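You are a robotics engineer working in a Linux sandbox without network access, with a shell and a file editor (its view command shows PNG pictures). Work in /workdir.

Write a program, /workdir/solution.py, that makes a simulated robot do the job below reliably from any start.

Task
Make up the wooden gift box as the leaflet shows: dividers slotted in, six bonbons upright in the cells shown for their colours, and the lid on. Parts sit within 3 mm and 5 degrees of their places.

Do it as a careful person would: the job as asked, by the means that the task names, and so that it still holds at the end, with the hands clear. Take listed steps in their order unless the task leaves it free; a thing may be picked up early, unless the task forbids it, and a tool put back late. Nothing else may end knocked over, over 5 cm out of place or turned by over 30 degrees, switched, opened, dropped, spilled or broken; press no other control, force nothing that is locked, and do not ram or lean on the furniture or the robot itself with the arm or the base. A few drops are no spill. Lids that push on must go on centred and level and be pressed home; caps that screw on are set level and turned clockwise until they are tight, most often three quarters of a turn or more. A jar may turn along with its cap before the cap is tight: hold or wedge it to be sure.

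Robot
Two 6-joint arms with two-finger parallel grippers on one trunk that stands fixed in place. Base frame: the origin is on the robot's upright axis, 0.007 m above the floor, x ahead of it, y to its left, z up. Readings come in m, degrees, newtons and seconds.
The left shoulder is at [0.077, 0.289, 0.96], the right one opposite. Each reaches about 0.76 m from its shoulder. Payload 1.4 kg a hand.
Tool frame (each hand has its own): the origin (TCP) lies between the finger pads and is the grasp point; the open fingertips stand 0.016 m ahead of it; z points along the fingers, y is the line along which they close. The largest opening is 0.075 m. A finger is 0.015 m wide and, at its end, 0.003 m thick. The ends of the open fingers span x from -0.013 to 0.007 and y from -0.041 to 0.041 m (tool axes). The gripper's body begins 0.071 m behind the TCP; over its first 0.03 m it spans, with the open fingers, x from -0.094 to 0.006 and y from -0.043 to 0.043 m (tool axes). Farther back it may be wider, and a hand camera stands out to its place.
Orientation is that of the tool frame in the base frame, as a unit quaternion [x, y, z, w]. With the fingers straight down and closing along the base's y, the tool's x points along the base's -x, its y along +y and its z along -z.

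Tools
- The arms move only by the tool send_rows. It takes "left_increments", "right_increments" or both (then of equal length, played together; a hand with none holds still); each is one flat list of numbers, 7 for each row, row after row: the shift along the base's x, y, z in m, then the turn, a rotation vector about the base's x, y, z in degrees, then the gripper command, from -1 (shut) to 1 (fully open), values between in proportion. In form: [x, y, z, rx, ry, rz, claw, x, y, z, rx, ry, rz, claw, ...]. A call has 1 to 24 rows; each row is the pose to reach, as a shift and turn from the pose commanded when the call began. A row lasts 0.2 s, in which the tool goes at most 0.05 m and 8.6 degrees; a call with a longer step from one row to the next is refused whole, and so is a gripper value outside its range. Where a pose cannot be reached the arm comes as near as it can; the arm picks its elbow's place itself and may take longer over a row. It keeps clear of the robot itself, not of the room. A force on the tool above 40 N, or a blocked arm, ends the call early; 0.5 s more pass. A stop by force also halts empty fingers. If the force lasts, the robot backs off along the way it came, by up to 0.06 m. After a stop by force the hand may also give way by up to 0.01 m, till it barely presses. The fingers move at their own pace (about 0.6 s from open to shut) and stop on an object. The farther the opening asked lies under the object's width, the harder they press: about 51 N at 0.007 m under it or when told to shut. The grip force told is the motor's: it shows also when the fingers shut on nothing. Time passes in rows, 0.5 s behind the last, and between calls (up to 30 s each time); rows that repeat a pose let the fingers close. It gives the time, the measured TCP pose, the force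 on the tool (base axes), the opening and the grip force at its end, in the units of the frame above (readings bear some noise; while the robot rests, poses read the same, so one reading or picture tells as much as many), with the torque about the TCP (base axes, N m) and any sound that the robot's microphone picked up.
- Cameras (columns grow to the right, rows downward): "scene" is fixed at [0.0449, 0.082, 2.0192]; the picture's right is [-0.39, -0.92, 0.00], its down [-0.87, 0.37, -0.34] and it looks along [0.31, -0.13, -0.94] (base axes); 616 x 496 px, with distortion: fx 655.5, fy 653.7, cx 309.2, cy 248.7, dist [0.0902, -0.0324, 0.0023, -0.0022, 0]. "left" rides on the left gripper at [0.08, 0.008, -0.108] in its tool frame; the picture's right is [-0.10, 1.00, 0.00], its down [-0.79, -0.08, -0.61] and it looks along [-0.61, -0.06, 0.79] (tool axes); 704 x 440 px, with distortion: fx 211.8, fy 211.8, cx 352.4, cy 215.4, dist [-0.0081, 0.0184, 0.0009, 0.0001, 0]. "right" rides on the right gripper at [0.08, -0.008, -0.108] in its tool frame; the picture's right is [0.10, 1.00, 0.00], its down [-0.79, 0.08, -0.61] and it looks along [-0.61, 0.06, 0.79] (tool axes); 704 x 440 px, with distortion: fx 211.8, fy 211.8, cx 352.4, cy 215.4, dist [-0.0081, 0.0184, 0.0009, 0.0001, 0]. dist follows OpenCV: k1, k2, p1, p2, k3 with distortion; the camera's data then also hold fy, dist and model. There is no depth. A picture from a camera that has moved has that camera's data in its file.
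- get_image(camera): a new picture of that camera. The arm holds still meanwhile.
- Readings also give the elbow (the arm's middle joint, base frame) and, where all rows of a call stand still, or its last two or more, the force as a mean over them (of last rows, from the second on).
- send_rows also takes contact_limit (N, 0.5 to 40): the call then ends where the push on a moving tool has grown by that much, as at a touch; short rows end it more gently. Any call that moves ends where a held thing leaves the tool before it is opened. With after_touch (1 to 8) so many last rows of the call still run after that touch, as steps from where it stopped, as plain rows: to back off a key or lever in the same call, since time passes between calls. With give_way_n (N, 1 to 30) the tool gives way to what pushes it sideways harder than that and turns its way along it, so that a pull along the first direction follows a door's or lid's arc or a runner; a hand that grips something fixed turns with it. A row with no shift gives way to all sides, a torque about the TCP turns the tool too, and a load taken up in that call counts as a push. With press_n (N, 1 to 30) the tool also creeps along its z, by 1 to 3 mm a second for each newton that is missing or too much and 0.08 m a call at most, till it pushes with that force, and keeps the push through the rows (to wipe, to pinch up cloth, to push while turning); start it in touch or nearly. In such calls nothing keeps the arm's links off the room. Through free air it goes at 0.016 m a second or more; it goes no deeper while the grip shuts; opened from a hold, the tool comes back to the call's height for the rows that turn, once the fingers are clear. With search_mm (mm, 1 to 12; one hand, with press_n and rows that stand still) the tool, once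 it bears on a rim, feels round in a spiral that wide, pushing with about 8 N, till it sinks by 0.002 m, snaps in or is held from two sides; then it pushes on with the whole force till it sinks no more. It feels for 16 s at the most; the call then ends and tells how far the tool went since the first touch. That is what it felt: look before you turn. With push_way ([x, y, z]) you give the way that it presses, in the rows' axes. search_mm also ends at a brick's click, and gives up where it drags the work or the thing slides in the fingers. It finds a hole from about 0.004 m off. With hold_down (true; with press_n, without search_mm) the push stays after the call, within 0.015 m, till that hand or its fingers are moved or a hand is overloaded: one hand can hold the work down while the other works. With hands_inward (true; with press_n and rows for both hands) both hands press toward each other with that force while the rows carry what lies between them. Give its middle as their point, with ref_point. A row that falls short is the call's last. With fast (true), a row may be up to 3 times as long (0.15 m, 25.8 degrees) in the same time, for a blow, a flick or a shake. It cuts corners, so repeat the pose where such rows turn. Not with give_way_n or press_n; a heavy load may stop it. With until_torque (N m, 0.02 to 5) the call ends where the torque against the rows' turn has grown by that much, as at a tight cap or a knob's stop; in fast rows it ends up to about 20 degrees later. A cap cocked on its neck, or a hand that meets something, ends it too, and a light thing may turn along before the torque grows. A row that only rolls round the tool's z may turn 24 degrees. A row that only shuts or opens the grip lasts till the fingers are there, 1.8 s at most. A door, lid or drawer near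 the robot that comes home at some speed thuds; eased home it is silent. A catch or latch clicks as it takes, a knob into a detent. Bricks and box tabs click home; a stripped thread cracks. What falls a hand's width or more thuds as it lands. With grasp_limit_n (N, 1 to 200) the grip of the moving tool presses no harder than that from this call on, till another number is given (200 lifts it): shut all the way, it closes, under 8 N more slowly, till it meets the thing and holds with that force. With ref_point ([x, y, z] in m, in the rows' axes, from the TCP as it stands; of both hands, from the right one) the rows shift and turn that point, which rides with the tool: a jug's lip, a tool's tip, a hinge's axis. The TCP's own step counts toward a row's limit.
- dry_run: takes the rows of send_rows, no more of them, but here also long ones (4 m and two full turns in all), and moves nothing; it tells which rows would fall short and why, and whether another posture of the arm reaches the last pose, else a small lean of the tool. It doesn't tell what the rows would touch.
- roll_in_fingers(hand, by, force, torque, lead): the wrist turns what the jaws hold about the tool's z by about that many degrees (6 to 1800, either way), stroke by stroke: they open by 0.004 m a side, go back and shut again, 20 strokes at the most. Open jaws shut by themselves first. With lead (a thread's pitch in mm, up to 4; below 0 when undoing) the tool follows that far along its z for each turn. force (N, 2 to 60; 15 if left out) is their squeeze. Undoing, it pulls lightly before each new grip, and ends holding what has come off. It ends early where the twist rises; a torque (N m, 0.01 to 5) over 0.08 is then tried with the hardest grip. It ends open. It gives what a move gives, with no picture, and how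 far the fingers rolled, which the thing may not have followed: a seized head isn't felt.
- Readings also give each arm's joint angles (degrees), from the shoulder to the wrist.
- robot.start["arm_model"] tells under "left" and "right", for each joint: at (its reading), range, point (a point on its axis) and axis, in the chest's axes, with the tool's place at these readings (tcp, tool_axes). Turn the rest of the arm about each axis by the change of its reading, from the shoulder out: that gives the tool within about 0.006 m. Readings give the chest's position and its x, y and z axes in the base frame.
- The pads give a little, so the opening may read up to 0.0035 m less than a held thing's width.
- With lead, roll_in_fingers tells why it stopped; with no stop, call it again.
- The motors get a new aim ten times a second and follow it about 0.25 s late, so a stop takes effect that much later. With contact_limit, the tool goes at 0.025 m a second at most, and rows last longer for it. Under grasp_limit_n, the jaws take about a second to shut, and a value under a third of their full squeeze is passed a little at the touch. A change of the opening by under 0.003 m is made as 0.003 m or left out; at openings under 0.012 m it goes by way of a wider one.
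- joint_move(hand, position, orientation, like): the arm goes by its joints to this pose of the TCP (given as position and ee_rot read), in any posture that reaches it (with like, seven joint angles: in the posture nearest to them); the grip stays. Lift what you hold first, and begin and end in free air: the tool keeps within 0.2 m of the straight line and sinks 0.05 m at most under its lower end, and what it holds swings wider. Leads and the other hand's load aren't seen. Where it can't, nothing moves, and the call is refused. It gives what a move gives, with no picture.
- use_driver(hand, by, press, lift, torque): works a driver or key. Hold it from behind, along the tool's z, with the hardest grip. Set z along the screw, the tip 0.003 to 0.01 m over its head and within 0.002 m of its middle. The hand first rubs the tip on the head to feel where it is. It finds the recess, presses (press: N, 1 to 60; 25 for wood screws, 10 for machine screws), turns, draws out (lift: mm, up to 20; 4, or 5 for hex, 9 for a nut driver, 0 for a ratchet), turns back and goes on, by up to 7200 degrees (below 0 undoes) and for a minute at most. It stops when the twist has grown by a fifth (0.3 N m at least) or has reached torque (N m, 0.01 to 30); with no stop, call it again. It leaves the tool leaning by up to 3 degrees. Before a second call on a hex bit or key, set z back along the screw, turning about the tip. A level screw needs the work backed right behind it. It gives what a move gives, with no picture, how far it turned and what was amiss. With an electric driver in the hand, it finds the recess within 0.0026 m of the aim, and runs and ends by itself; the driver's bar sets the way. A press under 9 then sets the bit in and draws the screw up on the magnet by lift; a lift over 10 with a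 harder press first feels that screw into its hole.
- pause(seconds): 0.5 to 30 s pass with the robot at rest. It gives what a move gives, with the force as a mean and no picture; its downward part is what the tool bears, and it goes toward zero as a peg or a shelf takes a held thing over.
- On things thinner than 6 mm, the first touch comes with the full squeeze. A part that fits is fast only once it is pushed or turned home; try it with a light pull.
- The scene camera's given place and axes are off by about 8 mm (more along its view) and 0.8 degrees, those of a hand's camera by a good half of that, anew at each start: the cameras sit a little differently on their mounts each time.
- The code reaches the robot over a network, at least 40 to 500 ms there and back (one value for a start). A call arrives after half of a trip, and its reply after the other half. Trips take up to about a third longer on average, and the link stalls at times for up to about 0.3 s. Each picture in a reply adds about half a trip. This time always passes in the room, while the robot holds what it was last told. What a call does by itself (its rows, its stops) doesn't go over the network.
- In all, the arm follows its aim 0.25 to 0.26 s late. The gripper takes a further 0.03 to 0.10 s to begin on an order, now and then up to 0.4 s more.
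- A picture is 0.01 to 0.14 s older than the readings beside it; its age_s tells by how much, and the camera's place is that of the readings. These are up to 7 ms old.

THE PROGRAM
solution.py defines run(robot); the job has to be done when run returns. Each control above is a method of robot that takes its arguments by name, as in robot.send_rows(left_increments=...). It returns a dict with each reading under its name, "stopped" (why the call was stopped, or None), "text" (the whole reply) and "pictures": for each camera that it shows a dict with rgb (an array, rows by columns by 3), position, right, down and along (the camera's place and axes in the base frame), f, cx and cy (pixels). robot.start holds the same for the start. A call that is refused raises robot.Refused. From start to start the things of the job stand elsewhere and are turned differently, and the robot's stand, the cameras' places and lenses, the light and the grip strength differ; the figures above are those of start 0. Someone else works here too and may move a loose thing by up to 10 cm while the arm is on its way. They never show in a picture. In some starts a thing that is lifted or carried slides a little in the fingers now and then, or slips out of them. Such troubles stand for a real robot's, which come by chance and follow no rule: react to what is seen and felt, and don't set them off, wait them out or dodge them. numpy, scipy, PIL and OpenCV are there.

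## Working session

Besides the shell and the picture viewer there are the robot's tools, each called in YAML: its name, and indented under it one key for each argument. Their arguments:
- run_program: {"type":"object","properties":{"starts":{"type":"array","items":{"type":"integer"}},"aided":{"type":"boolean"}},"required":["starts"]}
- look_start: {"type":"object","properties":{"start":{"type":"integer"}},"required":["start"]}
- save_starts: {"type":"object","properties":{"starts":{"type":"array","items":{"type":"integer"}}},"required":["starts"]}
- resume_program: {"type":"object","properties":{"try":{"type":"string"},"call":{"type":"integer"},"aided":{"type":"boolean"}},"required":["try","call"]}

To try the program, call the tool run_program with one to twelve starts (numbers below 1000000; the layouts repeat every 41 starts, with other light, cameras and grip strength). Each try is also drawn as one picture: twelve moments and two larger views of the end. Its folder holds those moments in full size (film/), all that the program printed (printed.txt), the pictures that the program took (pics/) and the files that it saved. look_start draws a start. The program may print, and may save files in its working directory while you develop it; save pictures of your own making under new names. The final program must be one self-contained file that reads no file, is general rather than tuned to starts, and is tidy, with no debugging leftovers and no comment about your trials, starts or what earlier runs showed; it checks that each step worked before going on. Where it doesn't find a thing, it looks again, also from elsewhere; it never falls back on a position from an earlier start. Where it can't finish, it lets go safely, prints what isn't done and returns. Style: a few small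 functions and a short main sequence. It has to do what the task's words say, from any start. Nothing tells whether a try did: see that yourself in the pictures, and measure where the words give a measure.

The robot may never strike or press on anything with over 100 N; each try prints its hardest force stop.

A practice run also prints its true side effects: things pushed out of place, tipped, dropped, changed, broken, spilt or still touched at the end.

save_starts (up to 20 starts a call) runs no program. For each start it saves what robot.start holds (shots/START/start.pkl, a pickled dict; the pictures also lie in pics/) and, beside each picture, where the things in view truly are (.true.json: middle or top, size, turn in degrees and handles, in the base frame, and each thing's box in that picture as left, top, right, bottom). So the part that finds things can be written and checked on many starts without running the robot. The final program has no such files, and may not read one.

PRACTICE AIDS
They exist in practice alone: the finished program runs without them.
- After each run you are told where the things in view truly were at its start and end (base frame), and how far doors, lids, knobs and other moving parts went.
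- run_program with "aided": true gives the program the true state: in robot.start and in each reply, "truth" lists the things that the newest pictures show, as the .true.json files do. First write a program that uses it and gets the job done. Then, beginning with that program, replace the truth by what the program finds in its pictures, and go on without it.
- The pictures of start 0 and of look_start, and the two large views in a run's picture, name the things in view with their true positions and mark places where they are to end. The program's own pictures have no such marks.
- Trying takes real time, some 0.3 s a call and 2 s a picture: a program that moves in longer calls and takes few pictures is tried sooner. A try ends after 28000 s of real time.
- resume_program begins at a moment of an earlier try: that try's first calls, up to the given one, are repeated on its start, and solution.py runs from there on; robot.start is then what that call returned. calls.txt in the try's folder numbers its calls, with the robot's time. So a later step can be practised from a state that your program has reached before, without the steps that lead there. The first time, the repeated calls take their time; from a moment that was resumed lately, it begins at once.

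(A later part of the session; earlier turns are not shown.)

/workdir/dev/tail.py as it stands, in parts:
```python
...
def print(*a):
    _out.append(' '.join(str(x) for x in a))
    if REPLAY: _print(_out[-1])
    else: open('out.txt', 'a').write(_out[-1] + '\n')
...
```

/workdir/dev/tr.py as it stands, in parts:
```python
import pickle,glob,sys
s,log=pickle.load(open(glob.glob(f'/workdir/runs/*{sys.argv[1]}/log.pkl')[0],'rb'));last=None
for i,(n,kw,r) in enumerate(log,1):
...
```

run_program:
  starts: [334,335,336,337,338,339,340,341,342,343]

```text
start 334: the program ran to its end; ended at 843 s after 391 calls; force stops 0; side effects: bonbon blueberry broken; picture: runs/070_start334/film.png
truly, at the start (base frame, m): wooden gift box middle [0.384, 0.113, 0.763], turned 172.0 degrees; long divider middle [0.278, 0.37, 0.764], turned -11.0 degrees; short divider middle [0.27, 0.33, 0.764], turned -11.0 degrees; short divider middle [0.263, 0.291, 0.764], turned -11.0 degrees; brown bonbon middle [0.314, -0.033, 0.76], turned 94.0 degrees; purple bonbon middle [0.372, -0.03, 0.76], turned 94.0 degrees; green bonbon middle [0.375, -0.088, 0.76], turned 94.0 degrees; orange bonbon middle [0.43, -0.026, 0.76], turned 94.0 degrees; pink bonbon middle [0.433, -0.084, 0.76], turned 94.0 degrees; white bonbon middle [0.491, -0.08, 0.76], turned 94.0 degrees; gift box lid middle [0.5, 0.367, 0.758], turned 80.0 degrees; slat rack middle [0.27, 0.33, 0.752], turned -101.0 degrees; blue bonbon middle [0.488, -0.022, 0.76], turned 94.0 degrees; bonbon dish middle [0.402, -0.057, 0.747], turned -86.0 degrees; yellow bonbon middle [0.317, -0.091, 0.76], turned 94.0 degrees; gift box leaflet middle [0.739, 0.199, 0.876], turned -98.0 degrees
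truly, at the end (base frame, m): wooden gift box middle [0.375, 0.122, 0.763], turned 173.0 degrees; gift box lid middle [0.374, 0.121, 0.791], turned -7.0 degrees; slat rack middle [0.27, 0.329, 0.752], turned -101.0 degrees; yellow bonbon middle [0.317, -0.091, 0.76], turned 94.0 degrees; bonbon dish middle [0.402, -0.057, 0.747], turned -86.0 degrees; price rail middle [0.583, 0.695, 0.769], turned 2.0 degrees
Done. Seen off their places by: long divider 0.0, short divider 0.6, short divider 0.3, green bonbon 0.6, brown bonbon 2.0, pink bonbon 0.3, orange bonbon 0.7, white bonbon 1.5, purple bonbon 0.9, lid 0.2

start 335: the program ran to its end; ended at 1296 s after 474 calls; force stops 0; side effects: none; picture: runs/070_start335/film.png
truly, at the start (base frame, m): wooden gift box middle [0.538, 0.07, 0.766], turned -147.0 degrees; long divider middle [0.348, 0.242, 0.767], turned 28.0 degrees; short divider middle [0.367, 0.206, 0.767], turned 28.0 degrees; short divider middle [0.386, 0.171, 0.767], turned 28.0 degrees; brown bonbon middle [0.328, -0.071, 0.762], turned 83.0 degrees; purple bonbon middle [0.386, -0.079, 0.762], turned 83.0 degrees; green bonbon middle [0.379, -0.136, 0.762], turned 83.0 degrees; orange bonbon middle [0.444, -0.086, 0.762], turned 83.0 degrees; pink bonbon middle [0.436, -0.144, 0.762], turned 83.0 degrees; white bonbon middle [0.494, -0.151, 0.762], turned 83.0 degrees; gift box lid middle [0.575, 0.323, 0.76], turned 81.0 degrees; slat rack middle [0.367, 0.206, 0.755], turned -62.0 degrees; yellow bonbon middle [0.321, -0.129, 0.762], turned 83.0 degrees; bonbon dish middle [0.411, -0.111, 0.75], turned -97.0 degrees; blue bonbon middle [0.501, -0.093, 0.762], turned 83.0 degrees
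truly, at the end (base frame, m): wooden gift box middle [0.39, 0.064, 0.766], turned -166.0 degrees; gift box lid middle [0.39, 0.065, 0.793], turned 14.0 degrees; slat rack middle [0.367, 0.206, 0.755], turned -61.0 degrees; yellow bonbon middle [0.32, -0.13, 0.762], turned 82.0 degrees; bonbon dish middle [0.411, -0.111, 0.75], turned -97.0 degrees; blue bonbon middle [0.501, -0.093, 0.762], turned 83.0 degrees
Trying again: the brown bonbon is not where it was
Trying again: the right hand was stopped: stopped in row 14 (right hand): the held thing left the tool; the commanded pose is now the measured one
Done. Seen off their places by: long divider 0.0, short divider 0.6, short divider 0.6, green bonbon 0.2, brown bonbon 0.3, pink bonbon 0.4, orange bonbon 1.2, white bonbon 0.9, purple bonbon 0.6, lid 0.6

start 336: the program ran to its end; ended at 1064 s after 458 calls; force stops 0; side effects: none; picture: runs/070_start336/film.png
truly, at the start (base frame, m): wooden gift box middle [0.486, 0.084, 0.757], turned 103.0 degrees; long divider middle [0.417, 0.318, 0.758], turned 9.0 degrees; short divider middle [0.424, 0.279, 0.758], turned 9.0 degrees; short divider middle [0.43, 0.239, 0.758], turned 9.0 degrees; brown bonbon middle [0.474, -0.076, 0.754], turned 80.0 degrees; purple bonbon middle [0.532, -0.087, 0.754], turned 80.0 degrees; green bonbon middle [0.521, -0.144, 0.754], turned 80.0 degrees; orange bonbon middle [0.589, -0.097, 0.754], turned 80.0 degrees; pink bonbon middle [0.578, -0.154, 0.754], turned 80.0 degrees; white bonbon middle [0.635, -0.165, 0.754], turned 80.0 degrees; gift box lid middle [0.562, 0.304, 0.752], turned -93.0 degrees; slat rack middle [0.424, 0.279, 0.746], turned -81.0 degrees; yellow bonbon middle [0.464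, -0.133, 0.754], turned 80.0 degrees
truly, at the end (base frame, m): wooden gift box middle [0.393, 0.095, 0.757], turned 90.0 degrees; gift box lid middle [0.394, 0.096, 0.785], turned 90.0 degrees; slat rack middle [0.423, 0.28, 0.746], turned -81.0 degrees; yellow bonbon middle [0.464, -0.133, 0.754], turned 80.0 degrees; bonbon dish middle [0.555, -0.12, 0.741], turned -100.0 degrees
Trying again: the left hand was stopped: stopped in row 11 (left hand): the held thing left the tool; the commanded pose is now the measured one
Trying again: the pink bonbon is not where it was
Done. Seen off their places by: long divider 0.0, short divider 0.6, short divider 0.0, green bonbon 0.4, brown bonbon 1.5, pink bonbon 1.3, orange bonbon 1.5, white bonbon 1.3, purple bonbon 1.9, lid 0.6

start 337: the program ran to its end; ended at 914 s after 397 calls; force stops 0; side effects: none; picture: runs/070_start337/film.png
truly, at the start (base frame, m): wooden gift box middle [0.482, 0.089, 0.77], turned -174.0 degrees; long divider middle [0.338, 0.274, 0.771], turned -6.0 degrees; short divider middle [0.334, 0.235, 0.771], turned -6.0 degrees; short divider middle [0.33, 0.195, 0.771], turned -6.0 degrees; brown bonbon middle [0.382, -0.104, 0.766], turned 85.0 degrees; purple bonbon middle [0.44, -0.109, 0.766], turned 85.0 degrees; green bonbon middle [0.435, -0.167, 0.766], turned 85.0 degrees; orange bonbon middle [0.498, -0.114, 0.766], turned 85.0 degrees; pink bonbon middle [0.493, -0.172, 0.766], turned 85.0 degrees; white bonbon middle [0.55, -0.177, 0.766], turned 85.0 degrees; gift box lid middle [0.493, 0.281, 0.764], turned 91.0 degrees; slat rack middle [0.334, 0.235, 0.759], turned -96.0 degrees; yellow bonbon middle [0.377, -0.162, 0.766], turned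 85.0 degrees; bonbon dish middle [0.466, -0.141, 0.754], turned -95.0 degrees; gift box leaflet middle [0.764, 0.161, 0.882], turned -84.0 degrees
truly, at the end (base frame, m): wooden gift box middle [0.471, 0.094, 0.77], turned -174.0 degrees; gift box lid middle [0.471, 0.093, 0.798], turned -174.0 degrees; slat rack middle [0.334, 0.233, 0.759], turned -96.0 degrees; yellow bonbon middle [0.377, -0.162, 0.766], turned 85.0 degrees; bonbon dish middle [0.466, -0.141, 0.754], turned -95.0 degrees; price rail middle [0.631, 0.614, 0.776], turned 1.0 degrees; cross brace middle [0.63, 0.66, 0.782], turned 1.0 degrees; blue bonbon middle [0.555, -0.12, 0.766], turned 85.0 degrees
Trying again: the green bonbon is not where it was
Done. Seen off their places by: long divider 0.0, short divider 0.6, short divider 0.9, green bonbon 1.3, brown bonbon 2.1, pink bonbon 0.8, orange bonbon 1.2, white bonbon 1.9, purple bonbon 0.6, lid 0.6

start 338: the program ran to its end; ended at 804 s after 425 calls; force stops 0; side effects: none; picture: runs/070_start338/film.png
truly, at the start (base frame, m): wooden gift box middle [0.455, 0.096, 0.75], turned -180.0 degrees; long divider middle [0.475, 0.307, 0.751], turned 2.0 degrees; short divider middle [0.476, 0.267, 0.751], turned 2.0 degrees; short divider middle [0.478, 0.227, 0.751], turned 2.0 degrees; brown bonbon middle [0.382, -0.107, 0.746], turned 82.0 degrees; purple bonbon middle [0.439, -0.115, 0.746], turned 82.0 degrees; green bonbon middle [0.431, -0.173, 0.746], turned 82.0 degrees; orange bonbon middle [0.496, -0.123, 0.746], turned 82.0 degrees; pink bonbon middle [0.489, -0.181, 0.746], turned 82.0 degrees; white bonbon middle [0.546, -0.189, 0.746], turned 82.0 degrees; gift box lid middle [0.605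, 0.228, 0.744], turned -97.0 degrees; slat rack middle [0.476, 0.267, 0.739], turned -88.0 degrees; yellow bonbon middle [0.374, -0.165, 0.746], turned 82.0 degrees; bonbon dish middle [0.464, -0.148, 0.734], turned -98.0 degrees
truly, at the end (base frame, m): wooden gift box middle [0.43, 0.137, 0.75], turned -167.0 degrees; long divider middle [0.43, 0.137, 0.744], turned 13.0 degrees; short divider middle [0.408, 0.132, 0.744], turned -77.0 degrees; short divider middle [0.451, 0.142, 0.744], turned -77.0 degrees; brown bonbon middle [0.425, 0.157, 0.747], turned 35.0 degrees; purple bonbon middle [0.439, -0.115, 0.746], turned 82.0 degrees; green bonbon middle [0.47, 0.168, 0.747], turned 169.0 degrees; orange bonbon middle [0.496, -0.121, 0.746], turned 83.0 degrees; pink bonbon middle [0.383, 0.15, 0.747], turned 89.0 degrees; white bonbon middle [0.546, -0.189, 0.746], turned 82.0 degrees; gift box lid middle [0.605, 0.228, 0.744], turned -97.0 degrees; slat rack middle [0.476, 0.266, 0.739], turned -88.0 degrees; yellow bonbon middle [0.374, -0.165, 0.746], turned 82.0 degrees; bonbon dish middle [0.464, -0.148, 0.734], turned -98.0 degrees; blue bonbon middle [0.554, -0.131, 0.746], turned 82.0 degrees
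Trying again: the hand does not come into line with the box
Trying again: the hand does not come into line with the box
Trying again: the hand does not come into line with the box
Trying again: the hand does not come into line with the box
Trying again: the hand does not come into line with the box
Trying again: the hand does not come into line with the box
Trying again: the hand does not come into line with the box
Trying again: the hand does not come into line with the box
Stopping, as a step went wrong too often. Not in place: orange bonbon, white bonbon, purple bonbon, lid

start 339: the program ran to its end; ended at 821 s after 372 calls; force stops 0; side effects: none; picture: runs/070_start339/film.png
truly, at the start (base frame, m): wooden gift box middle [0.669, -0.022, 0.758], turned 8.0 degrees; long divider middle [0.547, 0.15, 0.759], turned -28.0 degrees; short divider middle [0.528, 0.115, 0.759], turned -28.0 degrees; short divider middle [0.51, 0.079, 0.759], turned -28.0 degrees; brown bonbon middle [0.403, -0.236, 0.754], turned 96.0 degrees; purple bonbon middle [0.461, -0.23, 0.754], turned 96.0 degrees; green bonbon middle [0.467, -0.288, 0.754], turned 96.0 degrees; orange bonbon middle [0.519, -0.224, 0.754], turned 96.0 degrees; pink bonbon middle [0.525, -0.281, 0.754], turned 96.0 degrees; white bonbon middle [0.583, -0.275, 0.754], turned 96.0 degrees; gift box lid middle [0.493, -0.068, 0.752], turned -102.0 degrees; yellow bonbon middle [0.41, -0.294, 0.754], turned 96.0 degrees; bonbon dish middle [0.493, -0.256, 0.742], turned -84.0 degrees; blue bonbon middle [0.576, -0.217, 0.754], turned 96.0 degrees
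truly, at the end (base frame, m): wooden gift box middle [0.422, -0.012, 0.758], turned 92.0 degrees; long divider middle [0.422, -0.012, 0.752], turned -88.0 degrees; short divider middle [0.423, -0.034, 0.752], turned 2.0 degrees; short divider middle [0.422, 0.01, 0.752], turned 3.0 degrees; brown bonbon middle [0.401, -0.012, 0.755], turned 93.0 degrees; purple bonbon middle [0.447, -0.055, 0.755], turned -178.0 degrees; green bonbon middle [0.398, 0.031, 0.755], turned -178.0 degrees; orange bonbon middle [0.443, 0.033, 0.755], turned -177.0 degrees; pink bonbon middle [0.401, -0.057, 0.755], turned -177.0 degrees; white bonbon middle [0.445, -0.011, 0.755], turned 93.0 degrees; gift box lid middle [0.423, -0.011, 0.785], turned -88.0 degrees; yellow bonbon middle [0.41, -0.294, 0.754], turned 96.0 degrees; bonbon dish middle [0.493, -0.256, 0.742], turned -84.0 degrees; blue bonbon middle [0.576, -0.217, 0.754], turned 96.0 degrees; slat rack middle [0.528, 0.114, 0.747], turned -117.0 degrees
Done. Seen off their places by: long divider 0.0, short divider 0.0, short divider 0.3, green bonbon 0.6, brown bonbon 1.1, pink bonbon 0.4, orange bonbon 0.1, white bonbon 0.8, purple bonbon 1.6, lid 0.8

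start 340: the program ran to its end; ended at 1047 s after 399 calls; force stops 0; side effects: none; picture: runs/070_start340/film.png
truly, at the start (base frame, m): wooden gift box middle [0.452, 0.02, 0.754], turned -96.0 degrees; long divider middle [0.315, 0.223, 0.755], turned -14.0 degrees; short divider middle [0.306, 0.184, 0.755], turned -14.0 degrees; short divider middle [0.296, 0.145, 0.755], turned -14.0 degrees; brown bonbon middle [0.359, -0.117, 0.751], turned 70.0 degrees; purple bonbon middle [0.414, -0.136, 0.751], turned 70.0 degrees; green bonbon middle [0.394, -0.191, 0.751], turned 70.0 degrees; orange bonbon middle [0.468, -0.155, 0.751], turned 70.0 degrees; pink bonbon middle [0.449, -0.21, 0.751], turned 70.0 degrees; white bonbon middle [0.504, -0.229, 0.751], turned 70.0 degrees; gift box lid middle [0.555, 0.221, 0.749], turned 91.0 degrees; yellow bonbon middle [0.34, -0.171, 0.751], turned 70.0 degrees; slat rack middle [0.306, 0.184, 0.743], turned -104.0 degrees; bonbon dish middle [0.431, -0.173, 0.738], turned -110.0 degrees; blue bonbon middle [0.523, -0.175, 0.751], turned 70.0 degrees; gift box leaflet middle [0.744, -0.036, 0.867], turned -96.0 degrees
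truly, at the end (base frame, m): wooden gift box middle [0.445, 0.035, 0.754], turned -96.0 degrees; gift box lid middle [0.445, 0.035, 0.782], turned 84.0 degrees; slat rack middle [0.306, 0.184, 0.743], turned -104.0 degrees; yellow bonbon middle [0.34, -0.171, 0.751], turned 70.0 degrees; bonbon dish middle [0.431, -0.173, 0.738], turned -110.0 degrees; blue bonbon middle [0.523, -0.175, 0.751], turned 70.0 degrees; price rail middle [0.647, 0.551, 0.76], turned -4.0 degrees; cross brace middle [0.651, 0.597, 0.766], turned -4.0 degrees; header sign middle [0.654, 0.643, 0.779], turned -4.0 degrees
Done. Seen off their places by: long divider 0.6, short divider 0.6, short divider 0.0, green bonbon 1.0, brown bonbon 1.2, pink bonbon 0.8, orange bonbon 1.4, white bonbon 0.5, purple bonbon 0.9, lid 0.4

start 341: the program ran to its end; ended at 795 s after 350 calls; force stops 0; side effects: none; picture: runs/070_start341/film.png
truly, at the start (base frame, m): wooden gift box middle [0.578, -0.117, 0.762], turned -161.0 degrees; long divider middle [0.501, 0.171, 0.763], turned -1.0 degrees; short divider middle [0.5, 0.131, 0.763], turned -1.0 degrees; short divider middle [0.499, 0.091, 0.763], turned -1.0 degrees; brown bonbon middle [0.389, -0.265, 0.759], turned 91.0 degrees; purple bonbon middle [0.447, -0.264, 0.759], turned 91.0 degrees; green bonbon middle [0.448, -0.322, 0.759], turned 91.0 degrees; orange bonbon middle [0.505, -0.263, 0.759], turned 91.0 degrees; pink bonbon middle [0.506, -0.321, 0.759], turned 91.0 degrees; white bonbon middle [0.564, -0.32, 0.759], turned 91.0 degrees; gift box lid middle [0.638, 0.058, 0.757], turned -100.0 degrees; yellow bonbon middle [0.39, -0.323, 0.759], turned 91.0 degrees; slat rack middle [0.5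, 0.131, 0.751], turned -91.0 degrees; bonbon dish middle [0.477, -0.292, 0.746], turned -89.0 degrees
truly, at the end (base frame, m): wooden gift box middle [0.46, -0.03, 0.762], turned -105.0 degrees; gift box lid middle [0.461, -0.03, 0.79], turned -105.0 degrees; yellow bonbon middle [0.39, -0.323, 0.759], turned 91.0 degrees; bonbon dish middle [0.477, -0.292, 0.746], turned -89.0 degrees; blue bonbon middle [0.563, -0.262, 0.759], turned 91.0 degrees; slat rack middle [0.5, 0.13, 0.751], turned -92.0 degrees
Done. Seen off their places by: long divider 0.3, short divider 0.3, short divider 0.3, green bonbon 1.1, brown bonbon 2.1, pink bonbon 0.2, orange bonbon 1.3, white bonbon 0.3, purple bonbon 0.9, lid 0.3

start 342: the program ran to its end; ended at 1164 s after 466 calls; force stops 0; side effects: none; picture: runs/070_start342/film.png
truly, at the start (base frame, m): wooden gift box middle [0.461, 0.019, 0.759], turned -89.0 degrees; long divider middle [0.357, 0.256, 0.76], turned -34.0 degrees; short divider middle [0.335, 0.222, 0.76], turned -34.0 degrees; short divider middle [0.312, 0.189, 0.76], turned -34.0 degrees; brown bonbon middle [0.292, -0.132, 0.756], turned 81.0 degrees; purple bonbon middle [0.349, -0.141, 0.756], turned 81.0 degrees; green bonbon middle [0.34, -0.198, 0.756], turned 81.0 degrees; orange bonbon middle [0.406, -0.15, 0.756], turned 81.0 degrees; pink bonbon middle [0.397, -0.207, 0.756], turned 81.0 degrees; white bonbon middle [0.454, -0.217, 0.756], turned 81.0 degrees; gift box lid middle [0.525, 0.312, 0.753], turned 70.0 degrees; yellow bonbon middle [0.282, -0.189, 0.756], turned 81.0 degrees; bonbon dish middle [0.373, -0.174, 0.743], turned -99.0 degrees; slat rack middle [0.335, 0.222, 0.748], turned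 -124.0 degrees; blue bonbon middle [0.463, -0.159, 0.756], turned 81.0 degrees
truly, at the end (base frame, m): wooden gift box middle [0.449, 0.031, 0.759], turned -87.0 degrees; gift box lid middle [0.448, 0.032, 0.787], turned -87.0 degrees; slat rack middle [0.335, 0.222, 0.748], turned -124.0 degrees; yellow bonbon middle [0.282, -0.189, 0.756], turned 81.0 degrees; bonbon dish middle [0.373, -0.174, 0.743], turned -99.0 degrees; blue bonbon middle [0.463, -0.159, 0.756], turned 81.0 degrees; price rail middle [0.654, 0.559, 0.765], turned -4.0 degrees; cross brace middle [0.658, 0.605, 0.771], turned -4.0 degrees
Done. Seen off their places by: long divider 0.0, short divider 0.3, short divider 0.0, green bonbon 0.5, brown bonbon 0.1, pink bonbon 0.5, orange bonbon 0.4, white bonbon 0.7, purple bonbon 0.9, lid 0.5

start 343: the program ran to its end; ended at 1054 s after 450 calls; force stops 0; side effects: none; picture: runs/070_start343/film.png
truly, at the start (base frame, m): wooden gift box middle [0.451, 0.044, 0.765], turned 47.0 degrees; long divider middle [0.292, 0.233, 0.766], turned 32.0 degrees; short divider middle [0.314, 0.199, 0.766], turned 32.0 degrees; short divider middle [0.335, 0.165, 0.766], turned 32.0 degrees; brown bonbon middle [0.317, -0.152, 0.762], turned 98.0 degrees; purple bonbon middle [0.375, -0.145, 0.762], turned 98.0 degrees; green bonbon middle [0.382, -0.202, 0.762], turned 98.0 degrees; orange bonbon middle [0.432, -0.137, 0.762], turned 98.0 degrees; pink bonbon middle [0.44, -0.195, 0.762], turned 98.0 degrees; white bonbon middle [0.497, -0.187, 0.762], turned 98.0 degrees; gift box lid middle [0.508, 0.297, 0.76], turned -78.0 degrees; yellow bonbon middle [0.325, -0.21, 0.762], turned 98.0 degrees; bonbon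 dish middle [0.407, -0.17, 0.749], turned -82.0 degrees; slat rack middle [0.314, 0.199, 0.754], turned -58.0 degrees; blue bonbon middle [0.49, -0.129, 0.762], turned 98.0 degrees
truly, at the end (base frame, m): wooden gift box middle [0.438, 0.042, 0.765], turned 44.0 degrees; gift box lid middle [0.438, 0.041, 0.793], turned 44.0 degrees; yellow bonbon middle [0.325, -0.21, 0.762], turned 98.0 degrees; slat rack middle [0.314, 0.199, 0.754], turned -58.0 degrees; bonbon dish middle [0.407, -0.17, 0.749], turned -82.0 degrees; price rail middle [0.582, 0.626, 0.771], turned 6.0 degrees; blue bonbon middle [0.49, -0.129, 0.762], turned 98.0 degrees; cross brace middle [0.577, 0.671, 0.777], turned 6.0 degrees; header sign middle [0.572, 0.717, 0.79], turned 6.0 degrees; board rack middle [0.572, 0.717, 0.757], turned -84.0 degrees
Done. Seen off their places by: long divider 0.3, short divider 0.0, short divider 1.5, green bonbon 1.0, brown bonbon 2.3, pink bonbon 1.4, orange bonbon 1.0, white bonbon 1.6, purple bonbon 2.2, lid 1.2
```

```bash
cd /workdir && ls runs/070_start334 runs/070_start334/pics | head -20; sed -n 100,106p runs/070_start334/calls.txt | cut -c1-300; cat dev/cl.py; cat dev/t153.py | head -40
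```

```text
runs/070_start334:
calls.txt
film
film.png
pics
printed.txt
solution.py

runs/070_start334/pics:
000_left.json
000_left.png
000_right.json
000_right.png
000_scene.json
000_scene.png
004_left.json
004_left.png
006_left.json
006_left.png
009_left.json
100 232.2 s get_image
101 237.7 s send_rows
102 237.7 s get_image
103 239.8 s send_rows
104 239.8 s get_image
105 241.1 s send_rows
106 243.7 s send_rows
"""rebuild the bench of a clean run from its pictures"""
from u import *
def pic(d,n):
    f=glob.glob(f'{d}/pics/{n}*.png')[0]; j=json.load(open(f[:-4]+'.json')); j['rgb']=cv2.imread(f)[...,::-1].copy(); j['hand']='left' if 'left' in f else 'right'; return j
def listed(s): return camera_pose(dict(position=[.08,.008*s,-.108],right=[-.1*s,1,0],down=[-.79,-.08*s,-.61],along=[-.61,-.06*s,.79]))
def rebuild(run):
    d=glob.glob('/workdir/runs/*'+run)[0]
    class R: pass
    r=R(); r.start={'pictures':{}}
    for n,s in(('left',1),('right',-1)):
        p=pic(d,'000_'+n); T=camera_pose(p)@inv(listed(s)); r.start['pictures'][n]=p
        r.start.update({n+'_position':T[:3,3]/1e3,n+'_ee_rot':Rotation.from_matrix(T[:3,:3]).as_quat(),n+'_gripper_width':.075,n+'_grip_force':0,n+'_wrist_force':[0,0,0]})
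    b=Bench(r,[*dividers(),*bonbons(),box_lid()]); b.d=d
    F=sorted(os.path.basename(f)[:3] for f in glob.glob(d+'/pics/*.png'))[3:13]; shots=[]
    for h,fs in zip(b.hands,(F[:5],F[5:])):
        h.listed=h.mount; P=[pic(d,n) for n in fs]; shots+=[(h,p,camera_pose(p)@inv(h.listed)) for p in P]
        h.mount,h.cast=find_mount(P,h.mount,75),table_tone(P)
    map_table(b,shots)
    for _ in range(2): calibrate(b,list(sightings_in(b,shots))); map_table(b,shots)
    return b
def cached(run):
    f=f'/workdir/tmp/cl_{run}.pkl'; keys=('errors','mount','cast','listed')
    if not os.path.exists(f):
        b=rebuild(run); pickle.dump((b.hands[0].robot.start,b.d,b.table,b.top,b.bare,[[getattr(h,k) for k in keys] for h in b.hands],[(t.offset,t.lost) for t in b.things]),open(f,'wb'))
    start,d,table,top,bare,H,T=pickle.load(open(f,'rb'))
    class R: pass
    r=R(); r.start=start; b=Bench(r,[*dividers(),*bonbons(),box_lid()]); b.d,b.table,b.top,b.bare=d,table,top,bare
    for h,v in zip(b.hands,H):
        for k,x in zip(keys,v): setattr(h,k,x)
    for t,(o,l) in zip(b.things,T): t.offset,t.lost=o,l
    return b
def look(b,n,opening):
    p=pic(b.d,n); h=b.hands[p['hand']=='right']; h.opening=opening; h.reading=camera_pose(p)@inv(h.listed); return h,h.view(p,h.reading)
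from cl import *
b=cached('067_start331'); L=b.parts[0]; b.box.place(shift(465,0,b.table)@turn(z=-100))
for n in '070 072 074 077 079 082 086 088'.split():
    h,v=look(b,n,2); 
    if n=='070': tilt=np.degrees(np.arccos(-h.tool[2,2])); hold=min(L.holds,key=lambda x:abs(np.degrees(np.arccos(-x.tool[2,2]))-tilt)+100*(x.tool[0,2]<0))
    h.held,h.grasp=L,inv(hold.tool); v=b.unobstructed(v,h); ok=b.find(v,b.box)
    print(n,ok,offsets_of(b.box.pose),offsets_of(inv(b.box.pose)@h.tool@h.grasp))
b=cached('067_start325'); L=b.parts[-1]; b.box.place(shift(497,60,b.table)@turn(z=20)); ims=[]
for n in '373 368 373 377 382 385'.split():
    h,v=look(b,n,12 if n in('368','377','385') else 40)
    if h.side==1:
        tilt=np.degrees(np.arccos(-h.tool[2,2])); hold=min(L.holds[:7],key=lambda x:abs(np.degrees(np.arccos(-x.tool[2,2]))-tilt)); h.held,h.grasp=L,inv(hold.tool); print('tilt',tilt)
    v=b.unobstructed(v,h); g=b.box.pose; ok=b.find(v,b.box)
    p,_=BOX.outline(v.eye(g)); s=v.shows(v.pixels(g,p))
    print(n,ok,offsets_of(b.box.pose),s.sum(),len(s))
    ims.append(draw(v,[(BOX,b.box.pose,(0,255,0))],1,None,n)[:260,150:550])
sheet(ims,3)
```

```bash
cd /workdir && grep -l -i "broken" runs/*/*.txt | head; grep -rh -o "bonbon [a-z]* broken" runs/*/*.txt 2>/dev/null | sort | uniq -c; cat dev/t137.py; ls; cat NOTES* 2>/dev/null | head -50
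```

```text
"""grip sequences for bonbons"""
import glob,sys,pickle,re,numpy as np
for d in sorted(d for a in sys.argv[1].split(',') for d in glob.glob(f'/workdir/runs/{a}*')):
    start,log=pickle.load(open(d+'/log.pkl','rb'));P=[(int(m[1]),m[2],m[3]) for l in open(d+'/out.txt') for m in [re.match(r' PICK #(\d+) (\w+) (\w+)',l)] if m]
    for (a,c,k),(b,_,_) in zip(P,P[1:]+[(len(log),0,0)]):
        if k!='bonbon' or sys.argv[2:] and c not in sys.argv[2:]: continue
        s=[]
        for n in range(a,b):
            name,kw,o=log[n]
            if name!='send_rows': continue
            h='left' if 'left_increments' in kw else 'right'
            if kw[h+'_increments'][6]<-.99: s.append('%s%.1f/%.1f'%('#%d:'%(n+1) if 'grasp_limit_n' in kw else '',o[h+'_gripper_width']*1e3,o[h+'_grip_force'])+('F%d'%o[h+'_wrist_force'][2] if abs(o[h+'_wrist_force'][2])>3.5 else ''))
        print(d[-3:],c[:2],' '.join(s))
dev
pics
runs
shots
solution.py
src
start0
tmp
```

```bash
cd /workdir && ls runs/070_start334/pics/*.png | xargs -n1 basename | tr '\n' ' ' | sed 's/.png//g; s/_right/R/g; s/_left/L/g'; echo; awk '{printf "%s:%s%s ", $1,$2,substr($4,1,1)}' runs/070_start334/calls.txt | fold -w 220 | tail -9; cat dev/u.py
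```

```text
000L 000R 000_scene 004L 006L 009L 011L 014L 018R 020R 023R 025R 028R 034L 038L 043L 045L 048L 050L 054L 055L 058L 064L 069L 073L 079L 081L 083L 087L 089L 092L 094L 099L 103L 107L 113L 115L 117L 121L 123L 125L 128L 133L 137L 140L 148L 150L 152L 155L 157L 161L 163L 168R 171R 173R 180R 182R 184R 187R 189R 193R 196R 203L 206L 212L 214L 216L 218L 220L 225L 228L 235R 238R 243R 245R 248R 250R 252R 254R 256R 260R 265L 268L 271L 273L 275L 281L 283L 285L 287L 289L 293L 295L 299L 303L 306L 308L 313R 317L 321L 325R 328R 330R 332R 339R 341R 343R 345R 349R 354L 359L 362L 367L 369L 371L 373L 376L 380L 383L 385L 387L 390L 392L 397R 401L 404L 406L 408L 414L 417L 422L 424L 427L 435L 
 214:453.9s 215:453.9g 216:457.2s 217:457.2g 218:459.9s 219:459.9g 220:462.8s 221:462.9g 222:464.1s 223:465.3s 224:467.9s 225:467.9g 226:471.8s 227:475.6s 228:480.1s 229:480.2g 230:481.7s 231:485.9s 232:485.9g 233:487.2s
 234:490.8s 235:490.8g 236:493.7s 237:493.7g 238:496.4s 239:496.4g 240:497.7s 241:499.1s 242:501.0s 243:503.6s 244:503.7g 245:507.0s 246:507.0g 247:511.5s 248:511.5g 249:515.0s 250:515.0g 251:517.9s 252:518.0g 253:519.2s
 254:520.4s 255:523.0s 256:523.0g 257:527.3s 258:527.4g 259:531.0s 260:534.6s 261:534.6g 262:538.7s 263:542.8s 264:546.6s 265:546.6g 266:551.1s 267:555.2s 268:555.3g 269:558.0s 270:558.0g 271:563.3s 272:568.3s 273:573.0s
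 274:573.1g 275:578.4s 276:583.3s 277:588.3s 278:588.4g 279:592.0s 280:595.6s 281:595.7g 282:597.4s 283:602.5s 284:607.9s 285:608.0g 286:609.2s 287:613.2s 288:613.2g 289:615.9s 290:616.0g 291:618.6s 292:618.6g 293:620.1s
 294:621.5s 295:623.4s 296:626.8s 297:630.2s 298:630.3g 299:633.6s 300:633.6g 301:638.1s 302:638.2g 303:642.1s 304:642.1g 305:643.8s 306:645.0s 307:647.5s 308:647.6g 309:651.9s 310:655.7s 311:659.3s 312:662.8s 313:662.9g
 314:664.5s 315:668.7s 316:672.7s 317:672.8g 318:674.0s 319:677.8s 320:677.8g 321:679.3s 322:680.7s 323:682.7s 324:687.0s 325:687.0g 326:690.3s 327:690.4g 328:694.8s 329:694.9g 330:698.5s 331:698.6g 332:701.4s 333:701.5g
 334:702.9s 335:704.1s 336:706.7s 337:706.7g 338:711.2s 339:715.6s 340:715.6g 341:718.1s 342:718.1g 343:720.2s 344:720.2g 345:724.7s 346:728.9s 347:728.9g 348:731.6s 349:731.7g 350:736.8s 351:741.7s 352:746.5s 353:746.6g
 354:752.0s 355:757.2s 356:762.1s 357:762.2g 358:765.9s 359:769.5s 360:769.5g 361:774.2s 362:774.3g 363:778.2s 364:778.3g 365:779.8s 366:784.6s 367:789.1s 368:793.7s 369:793.8g 370:795.4s 371:799.0s 372:799.0g 373:801.5s
 374:803.5s 375:807.1s 376:810.5s 377:810.5g 378:813.6s 379:813.7g 380:817.5s 381:820.9s 382:820.9g 383:826.6s 384:828.9s 385:830.1s 386:831.5s 387:834.0s 388:836.0s 389:836.1g 390:840.9s 391:842.9s import sys,glob,pickle,json,os,time
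exec(''.join(open(f).read() for f in sorted(glob.glob('/workdir/src/*.py'))))
np.set_printoptions(precision=1,suppress=True,linewidth=200)
def tpose(t): return shift(t['centre'][0]*1e3,t['centre'][1]*1e3,t['foot_top_z'][0]*1e3)@turn(z=t['yaw'])
def draw(v,items,k=2,crop=None,text=''):
    im=cv2.resize(v.picture['rgb'],None,fx=k,fy=k,interpolation=cv2.INTER_CUBIC);al=[]
    for shape,T,col in items:
        if T is None: continue
        try: uv=v.project(shape,T)[1]
        except Trouble: uv=v.pixels(T,shape.outline(v.eye(T))[0])
        al.append(uv)
        for u in uv: cv2.circle(im,tuple(int(round(a)) for a in (u+.5)*k-.5),int(k>=2),col,-1)
    if crop:
        c=((al[0].min(0)+al[0].max(0))/2*k).astype(int) if al else np.array([352,150])*k;w,h=crop
        x0=int(np.clip(c[0]-w//2,0,im.shape[1]-w));y0=int(np.clip(c[1]-h//2,0,im.shape[0]-h));im=im[y0:y0+h,x0:x0+w]
    im=np.ascontiguousarray(im);cv2.putText(im,str(text),(3,16),0,.55,(255,255,0),2)
    return im
def sheet(ims,n,name='/workdir/tmp/a.png'):
    ims=list(ims)
    while len(ims)%n: ims.append(ims[0]*0)
    cv2.imwrite(name,np.vstack([np.hstack(ims[r:r+n]) for r in range(0,len(ims),n)])[:,:,::-1])
def data(run): return pickle.load(open(f'/workdir/tmp/{run}.pkl','rb'))
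def vw(d): return View({**d['pic'],'rgb':cv2.imread(d['file'])[...,::-1].copy()},d['cam'],d['cast']).without(d['tool'],gripper_hulls(d['opening']))
def leaflet(): return [*dividers(), *bonbons(), box_lid()]
```

View /workdir/runs/070_start334/film.png

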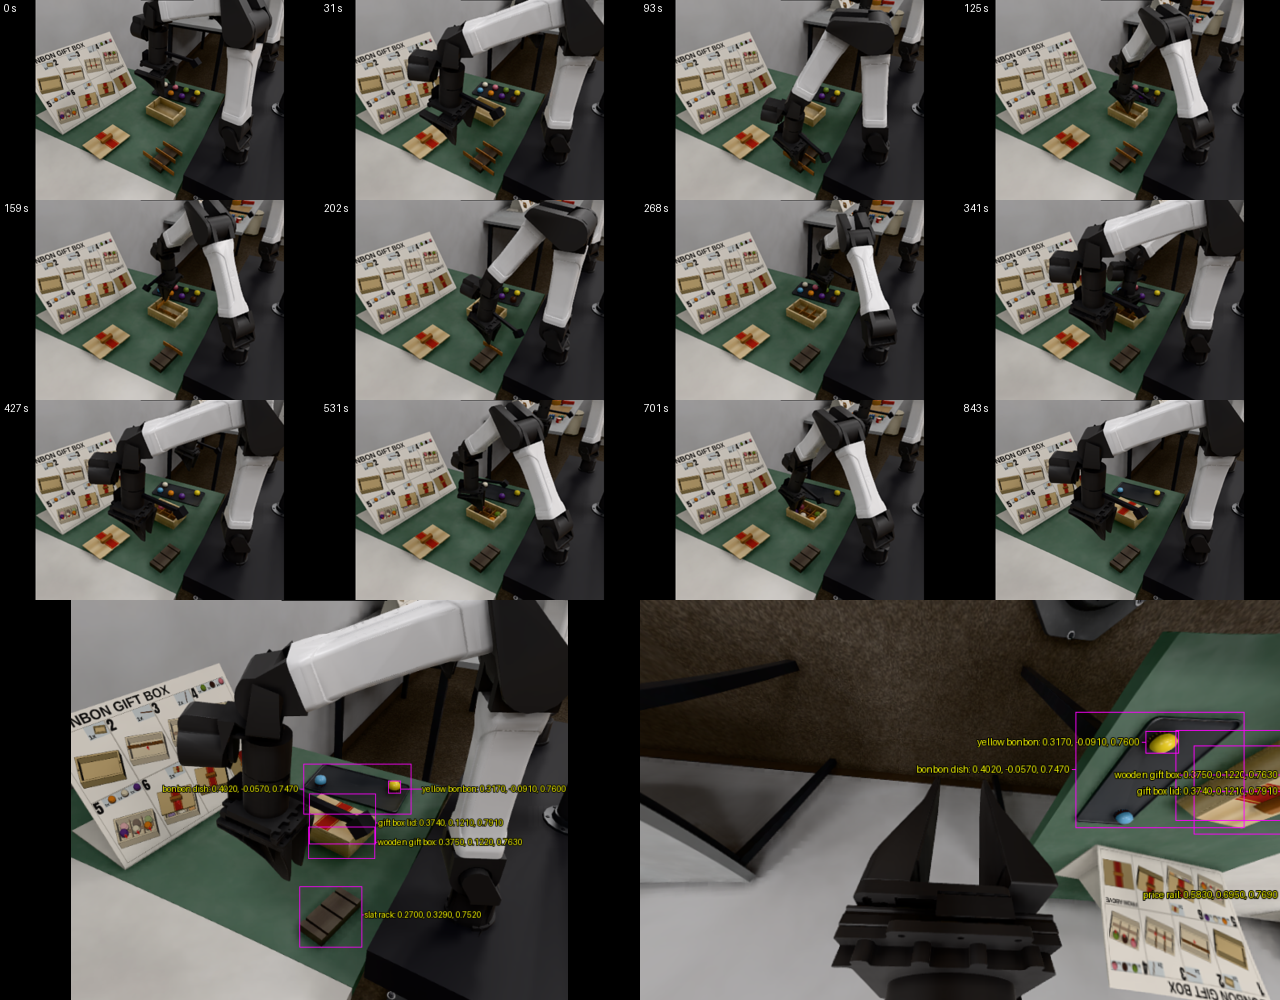

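```bash
cd /workdir && cat > dev/pc.py <<'E'
"""pictures by call number of a clean run: pc.py RUN a b [k x0 y0 x1 y1 cols]"""
import sys,glob,os,cv2,numpy as np
d=glob.glob(f'/workdir/runs/*{sys.argv[1]}')[0];a,b=map(int,sys.argv[2:4]);k,x0,y0,x1,y1,cols=[float(x) for x in sys.argv[4:]] or (2,250,60,450,240,4)
calls=[int(l.split()[0]) for l in open(d+'/calls.txt') if 'get_image' in l]
files=[f for f in sorted(glob.glob(d+'/pics/*.png'),key=lambda f:int(os.path.basename(f).split('_')[0])) if '/000_' not in f]
ims=[]
for n,f in zip(calls,files):
    if a<=n<=b:
        im=cv2.resize(cv2.imread(f)[int(y0):int(y1),int(x0):int(x1)],None,fx=k,fy=k,interpolation=cv2.INTER_CUBIC)
        im=np.uint8(255*(im/255)**.7);cv2.putText(im,f'{n} {os.path.basename(f)[:5]}',(3,16),0,.55,(0,255,255),2);ims.append(im)
cols=int(cols)
while len(ims)%cols: ims.append(ims[0]*0)
cv2.imwrite('/workdir/tmp/a.png',np.vstack([np.hstack(ims[i:i+cols]) for i in range(0,len(ims),cols)]))
E
python3 dev/pc.py 070_start334 313 349
```

```text
(no output)
```

View /workdir/tmp/a.png

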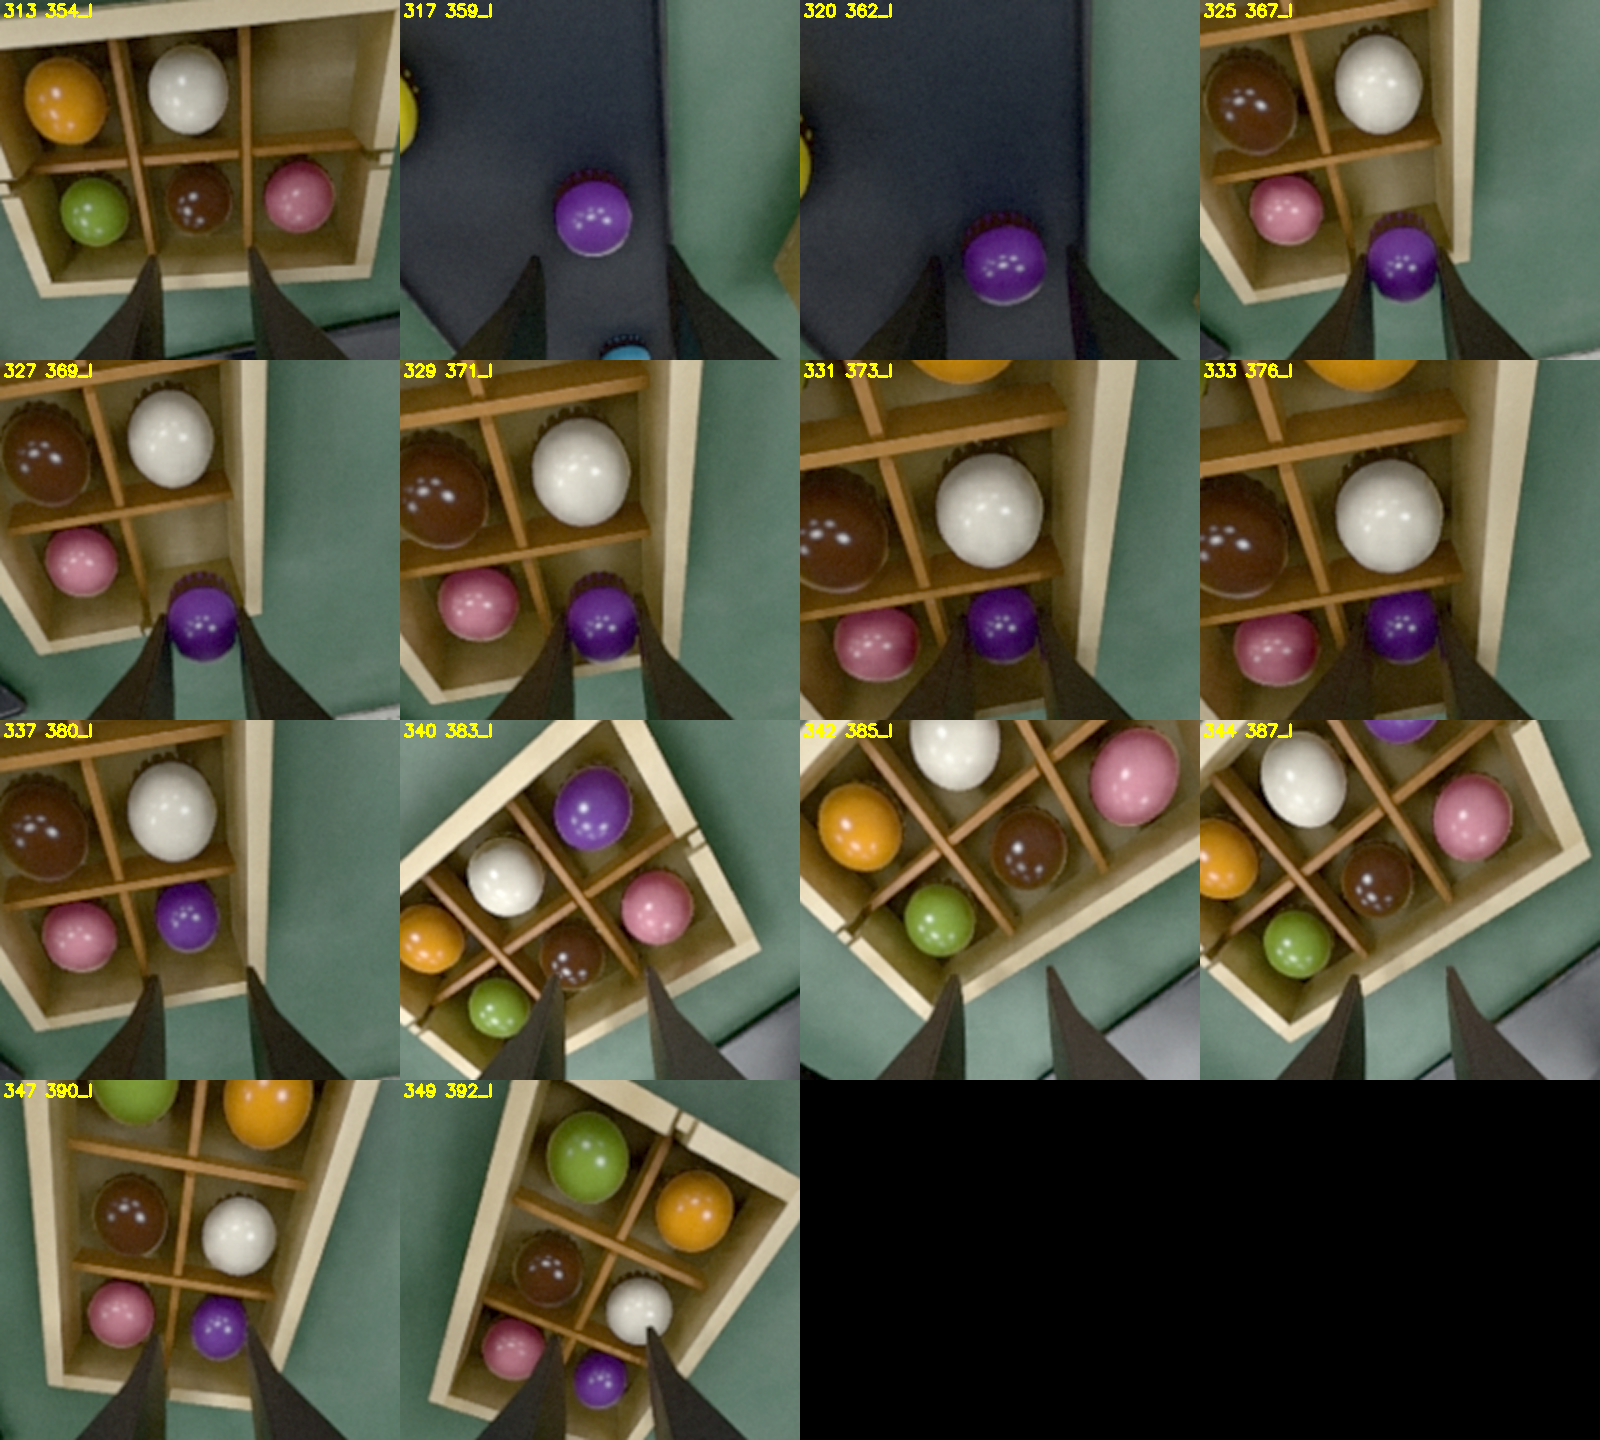

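```bash
cd /workdir && cat > solution.py <<'E'
def run(robot):
    s = robot.start
    print({k: v for k, v in s.items() if k.startswith("left_") and ("grip" in k or "force" in k)}, s["t"])
E
```

```text
(no output)
```

resume_program:
  try: "070_start334"
  call: 322
  aided: true

```text
start 334: the program ran to its end; ended at 681 s after 0 calls; force stops 0; side effects: bonbon blueberry is still touched; picture: runs/071_start334/film.png
truly, at the start (base frame, m): wooden gift box middle [0.384, 0.113, 0.763], turned 172.0 degrees; long divider middle [0.278, 0.37, 0.764], turned -11.0 degrees; short divider middle [0.27, 0.33, 0.764], turned -11.0 degrees; short divider middle [0.263, 0.291, 0.764], turned -11.0 degrees; brown bonbon middle [0.314, -0.033, 0.76], turned 94.0 degrees; purple bonbon middle [0.372, -0.03, 0.76], turned 94.0 degrees; green bonbon middle [0.375, -0.088, 0.76], turned 94.0 degrees; orange bonbon middle [0.43, -0.026, 0.76], turned 94.0 degrees; pink bonbon middle [0.433, -0.084, 0.76], turned 94.0 degrees; white bonbon middle [0.491, -0.08, 0.76], turned 94.0 degrees; gift box lid middle [0.5, 0.367, 0.758], turned 80.0 degrees; slat rack middle [0.27, 0.33, 0.752], turned -101.0 degrees; blue bonbon middle [0.488, -0.022, 0.76], turned 94.0 degrees; bonbon dish middle [0.402, -0.057, 0.747], turned -86.0 degrees; yellow bonbon middle [0.317, -0.091, 0.76], turned 94.0 degrees; gift box leaflet middle [0.739, 0.199, 0.876], turned -98.0 degrees
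truly, at the end (base frame, m): wooden gift box middle [0.376, 0.124, 0.763], turned 172.0 degrees; long divider middle [0.376, 0.124, 0.757], turned -8.0 degrees; short divider middle [0.397, 0.121, 0.757], turned -98.0 degrees; short divider middle [0.353, 0.127, 0.757], turned -98.0 degrees; brown bonbon middle [0.374, 0.104, 0.761], turned 161.0 degrees; purple bonbon middle [0.372, -0.03, 0.76], turned 94.0 degrees; green bonbon middle [0.328, 0.108, 0.761], turned 87.0 degrees; orange bonbon middle [0.334, 0.153, 0.761], turned 90.0 degrees; pink bonbon middle [0.417, 0.096, 0.761], turned 87.0 degrees; white bonbon middle [0.38, 0.147, 0.761], turned -179.0 degrees; gift box lid middle [0.5, 0.367, 0.758], turned 80.0 degrees; bonbon dish middle [0.402, -0.057, 0.747], turned -86.0 degrees; yellow bonbon middle [0.317, -0.091, 0.76], turned 94.0 degrees; blue bonbon middle [0.488, -0.022, 0.76], turned 94.0 degrees; slat rack middle [0.27, 0.329, 0.752], turned -101.0 degrees; gift box leaflet middle [0.739, 0.199, 0.876], turned -98.0 degrees
{'left_wrist_force': [1.0, 0.7, 0.5], 'left_mean force': [0.14, 0.11, 0.21], 'left_gripper_width': 0.0281, 'left_grip_force': 3.0} 680.7
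```

resume_program:
  try: "070_start334"
  call: 333
  aided: true

```text
start 334: the program ran to its end; ended at 701 s after 0 calls; force stops 0; side effects: bonbon blueberry is still touched; picture: runs/072_start334/film.png
truly, at the start (base frame, m): wooden gift box middle [0.384, 0.113, 0.763], turned 172.0 degrees; long divider middle [0.278, 0.37, 0.764], turned -11.0 degrees; short divider middle [0.27, 0.33, 0.764], turned -11.0 degrees; short divider middle [0.263, 0.291, 0.764], turned -11.0 degrees; brown bonbon middle [0.314, -0.033, 0.76], turned 94.0 degrees; purple bonbon middle [0.372, -0.03, 0.76], turned 94.0 degrees; green bonbon middle [0.375, -0.088, 0.76], turned 94.0 degrees; orange bonbon middle [0.43, -0.026, 0.76], turned 94.0 degrees; pink bonbon middle [0.433, -0.084, 0.76], turned 94.0 degrees; white bonbon middle [0.491, -0.08, 0.76], turned 94.0 degrees; gift box lid middle [0.5, 0.367, 0.758], turned 80.0 degrees; slat rack middle [0.27, 0.33, 0.752], turned -101.0 degrees; blue bonbon middle [0.488, -0.022, 0.76], turned 94.0 degrees; bonbon dish middle [0.402, -0.057, 0.747], turned -86.0 degrees; yellow bonbon middle [0.317, -0.091, 0.76], turned 94.0 degrees; gift box leaflet middle [0.739, 0.199, 0.876], turned -98.0 degrees
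truly, at the end (base frame, m): wooden gift box middle [0.376, 0.124, 0.763], turned 172.0 degrees; long divider middle [0.376, 0.124, 0.757], turned -8.0 degrees; short divider middle [0.397, 0.121, 0.757], turned -98.0 degrees; short divider middle [0.353, 0.127, 0.757], turned -98.0 degrees; brown bonbon middle [0.374, 0.104, 0.761], turned 161.0 degrees; purple bonbon middle [0.423, 0.141, 0.762], turned 86.0 degrees; green bonbon middle [0.328, 0.108, 0.761], turned 87.0 degrees; orange bonbon middle [0.334, 0.153, 0.761], turned 90.0 degrees; pink bonbon middle [0.417, 0.096, 0.761], turned 87.0 degrees; white bonbon middle [0.38, 0.147, 0.761], turned -179.0 degrees; gift box lid middle [0.5, 0.367, 0.758], turned 80.0 degrees; blue bonbon middle [0.488, -0.022, 0.76], turned 94.0 degrees; bonbon dish middle [0.402, -0.057, 0.747], turned -86.0 degrees; slat rack middle [0.27, 0.329, 0.752], turned -101.0 degrees; yellow bonbon middle [0.317, -0.091, 0.76], turned 94.0 degrees; gift box leaflet middle [0.739, 0.199, 0.876], turned -98.0 degrees
{'left_wrist_force': [-1.2, 0.5, 0.4], 'left_gripper_width': 0.0281, 'left_grip_force': 4.4} 701.0
```

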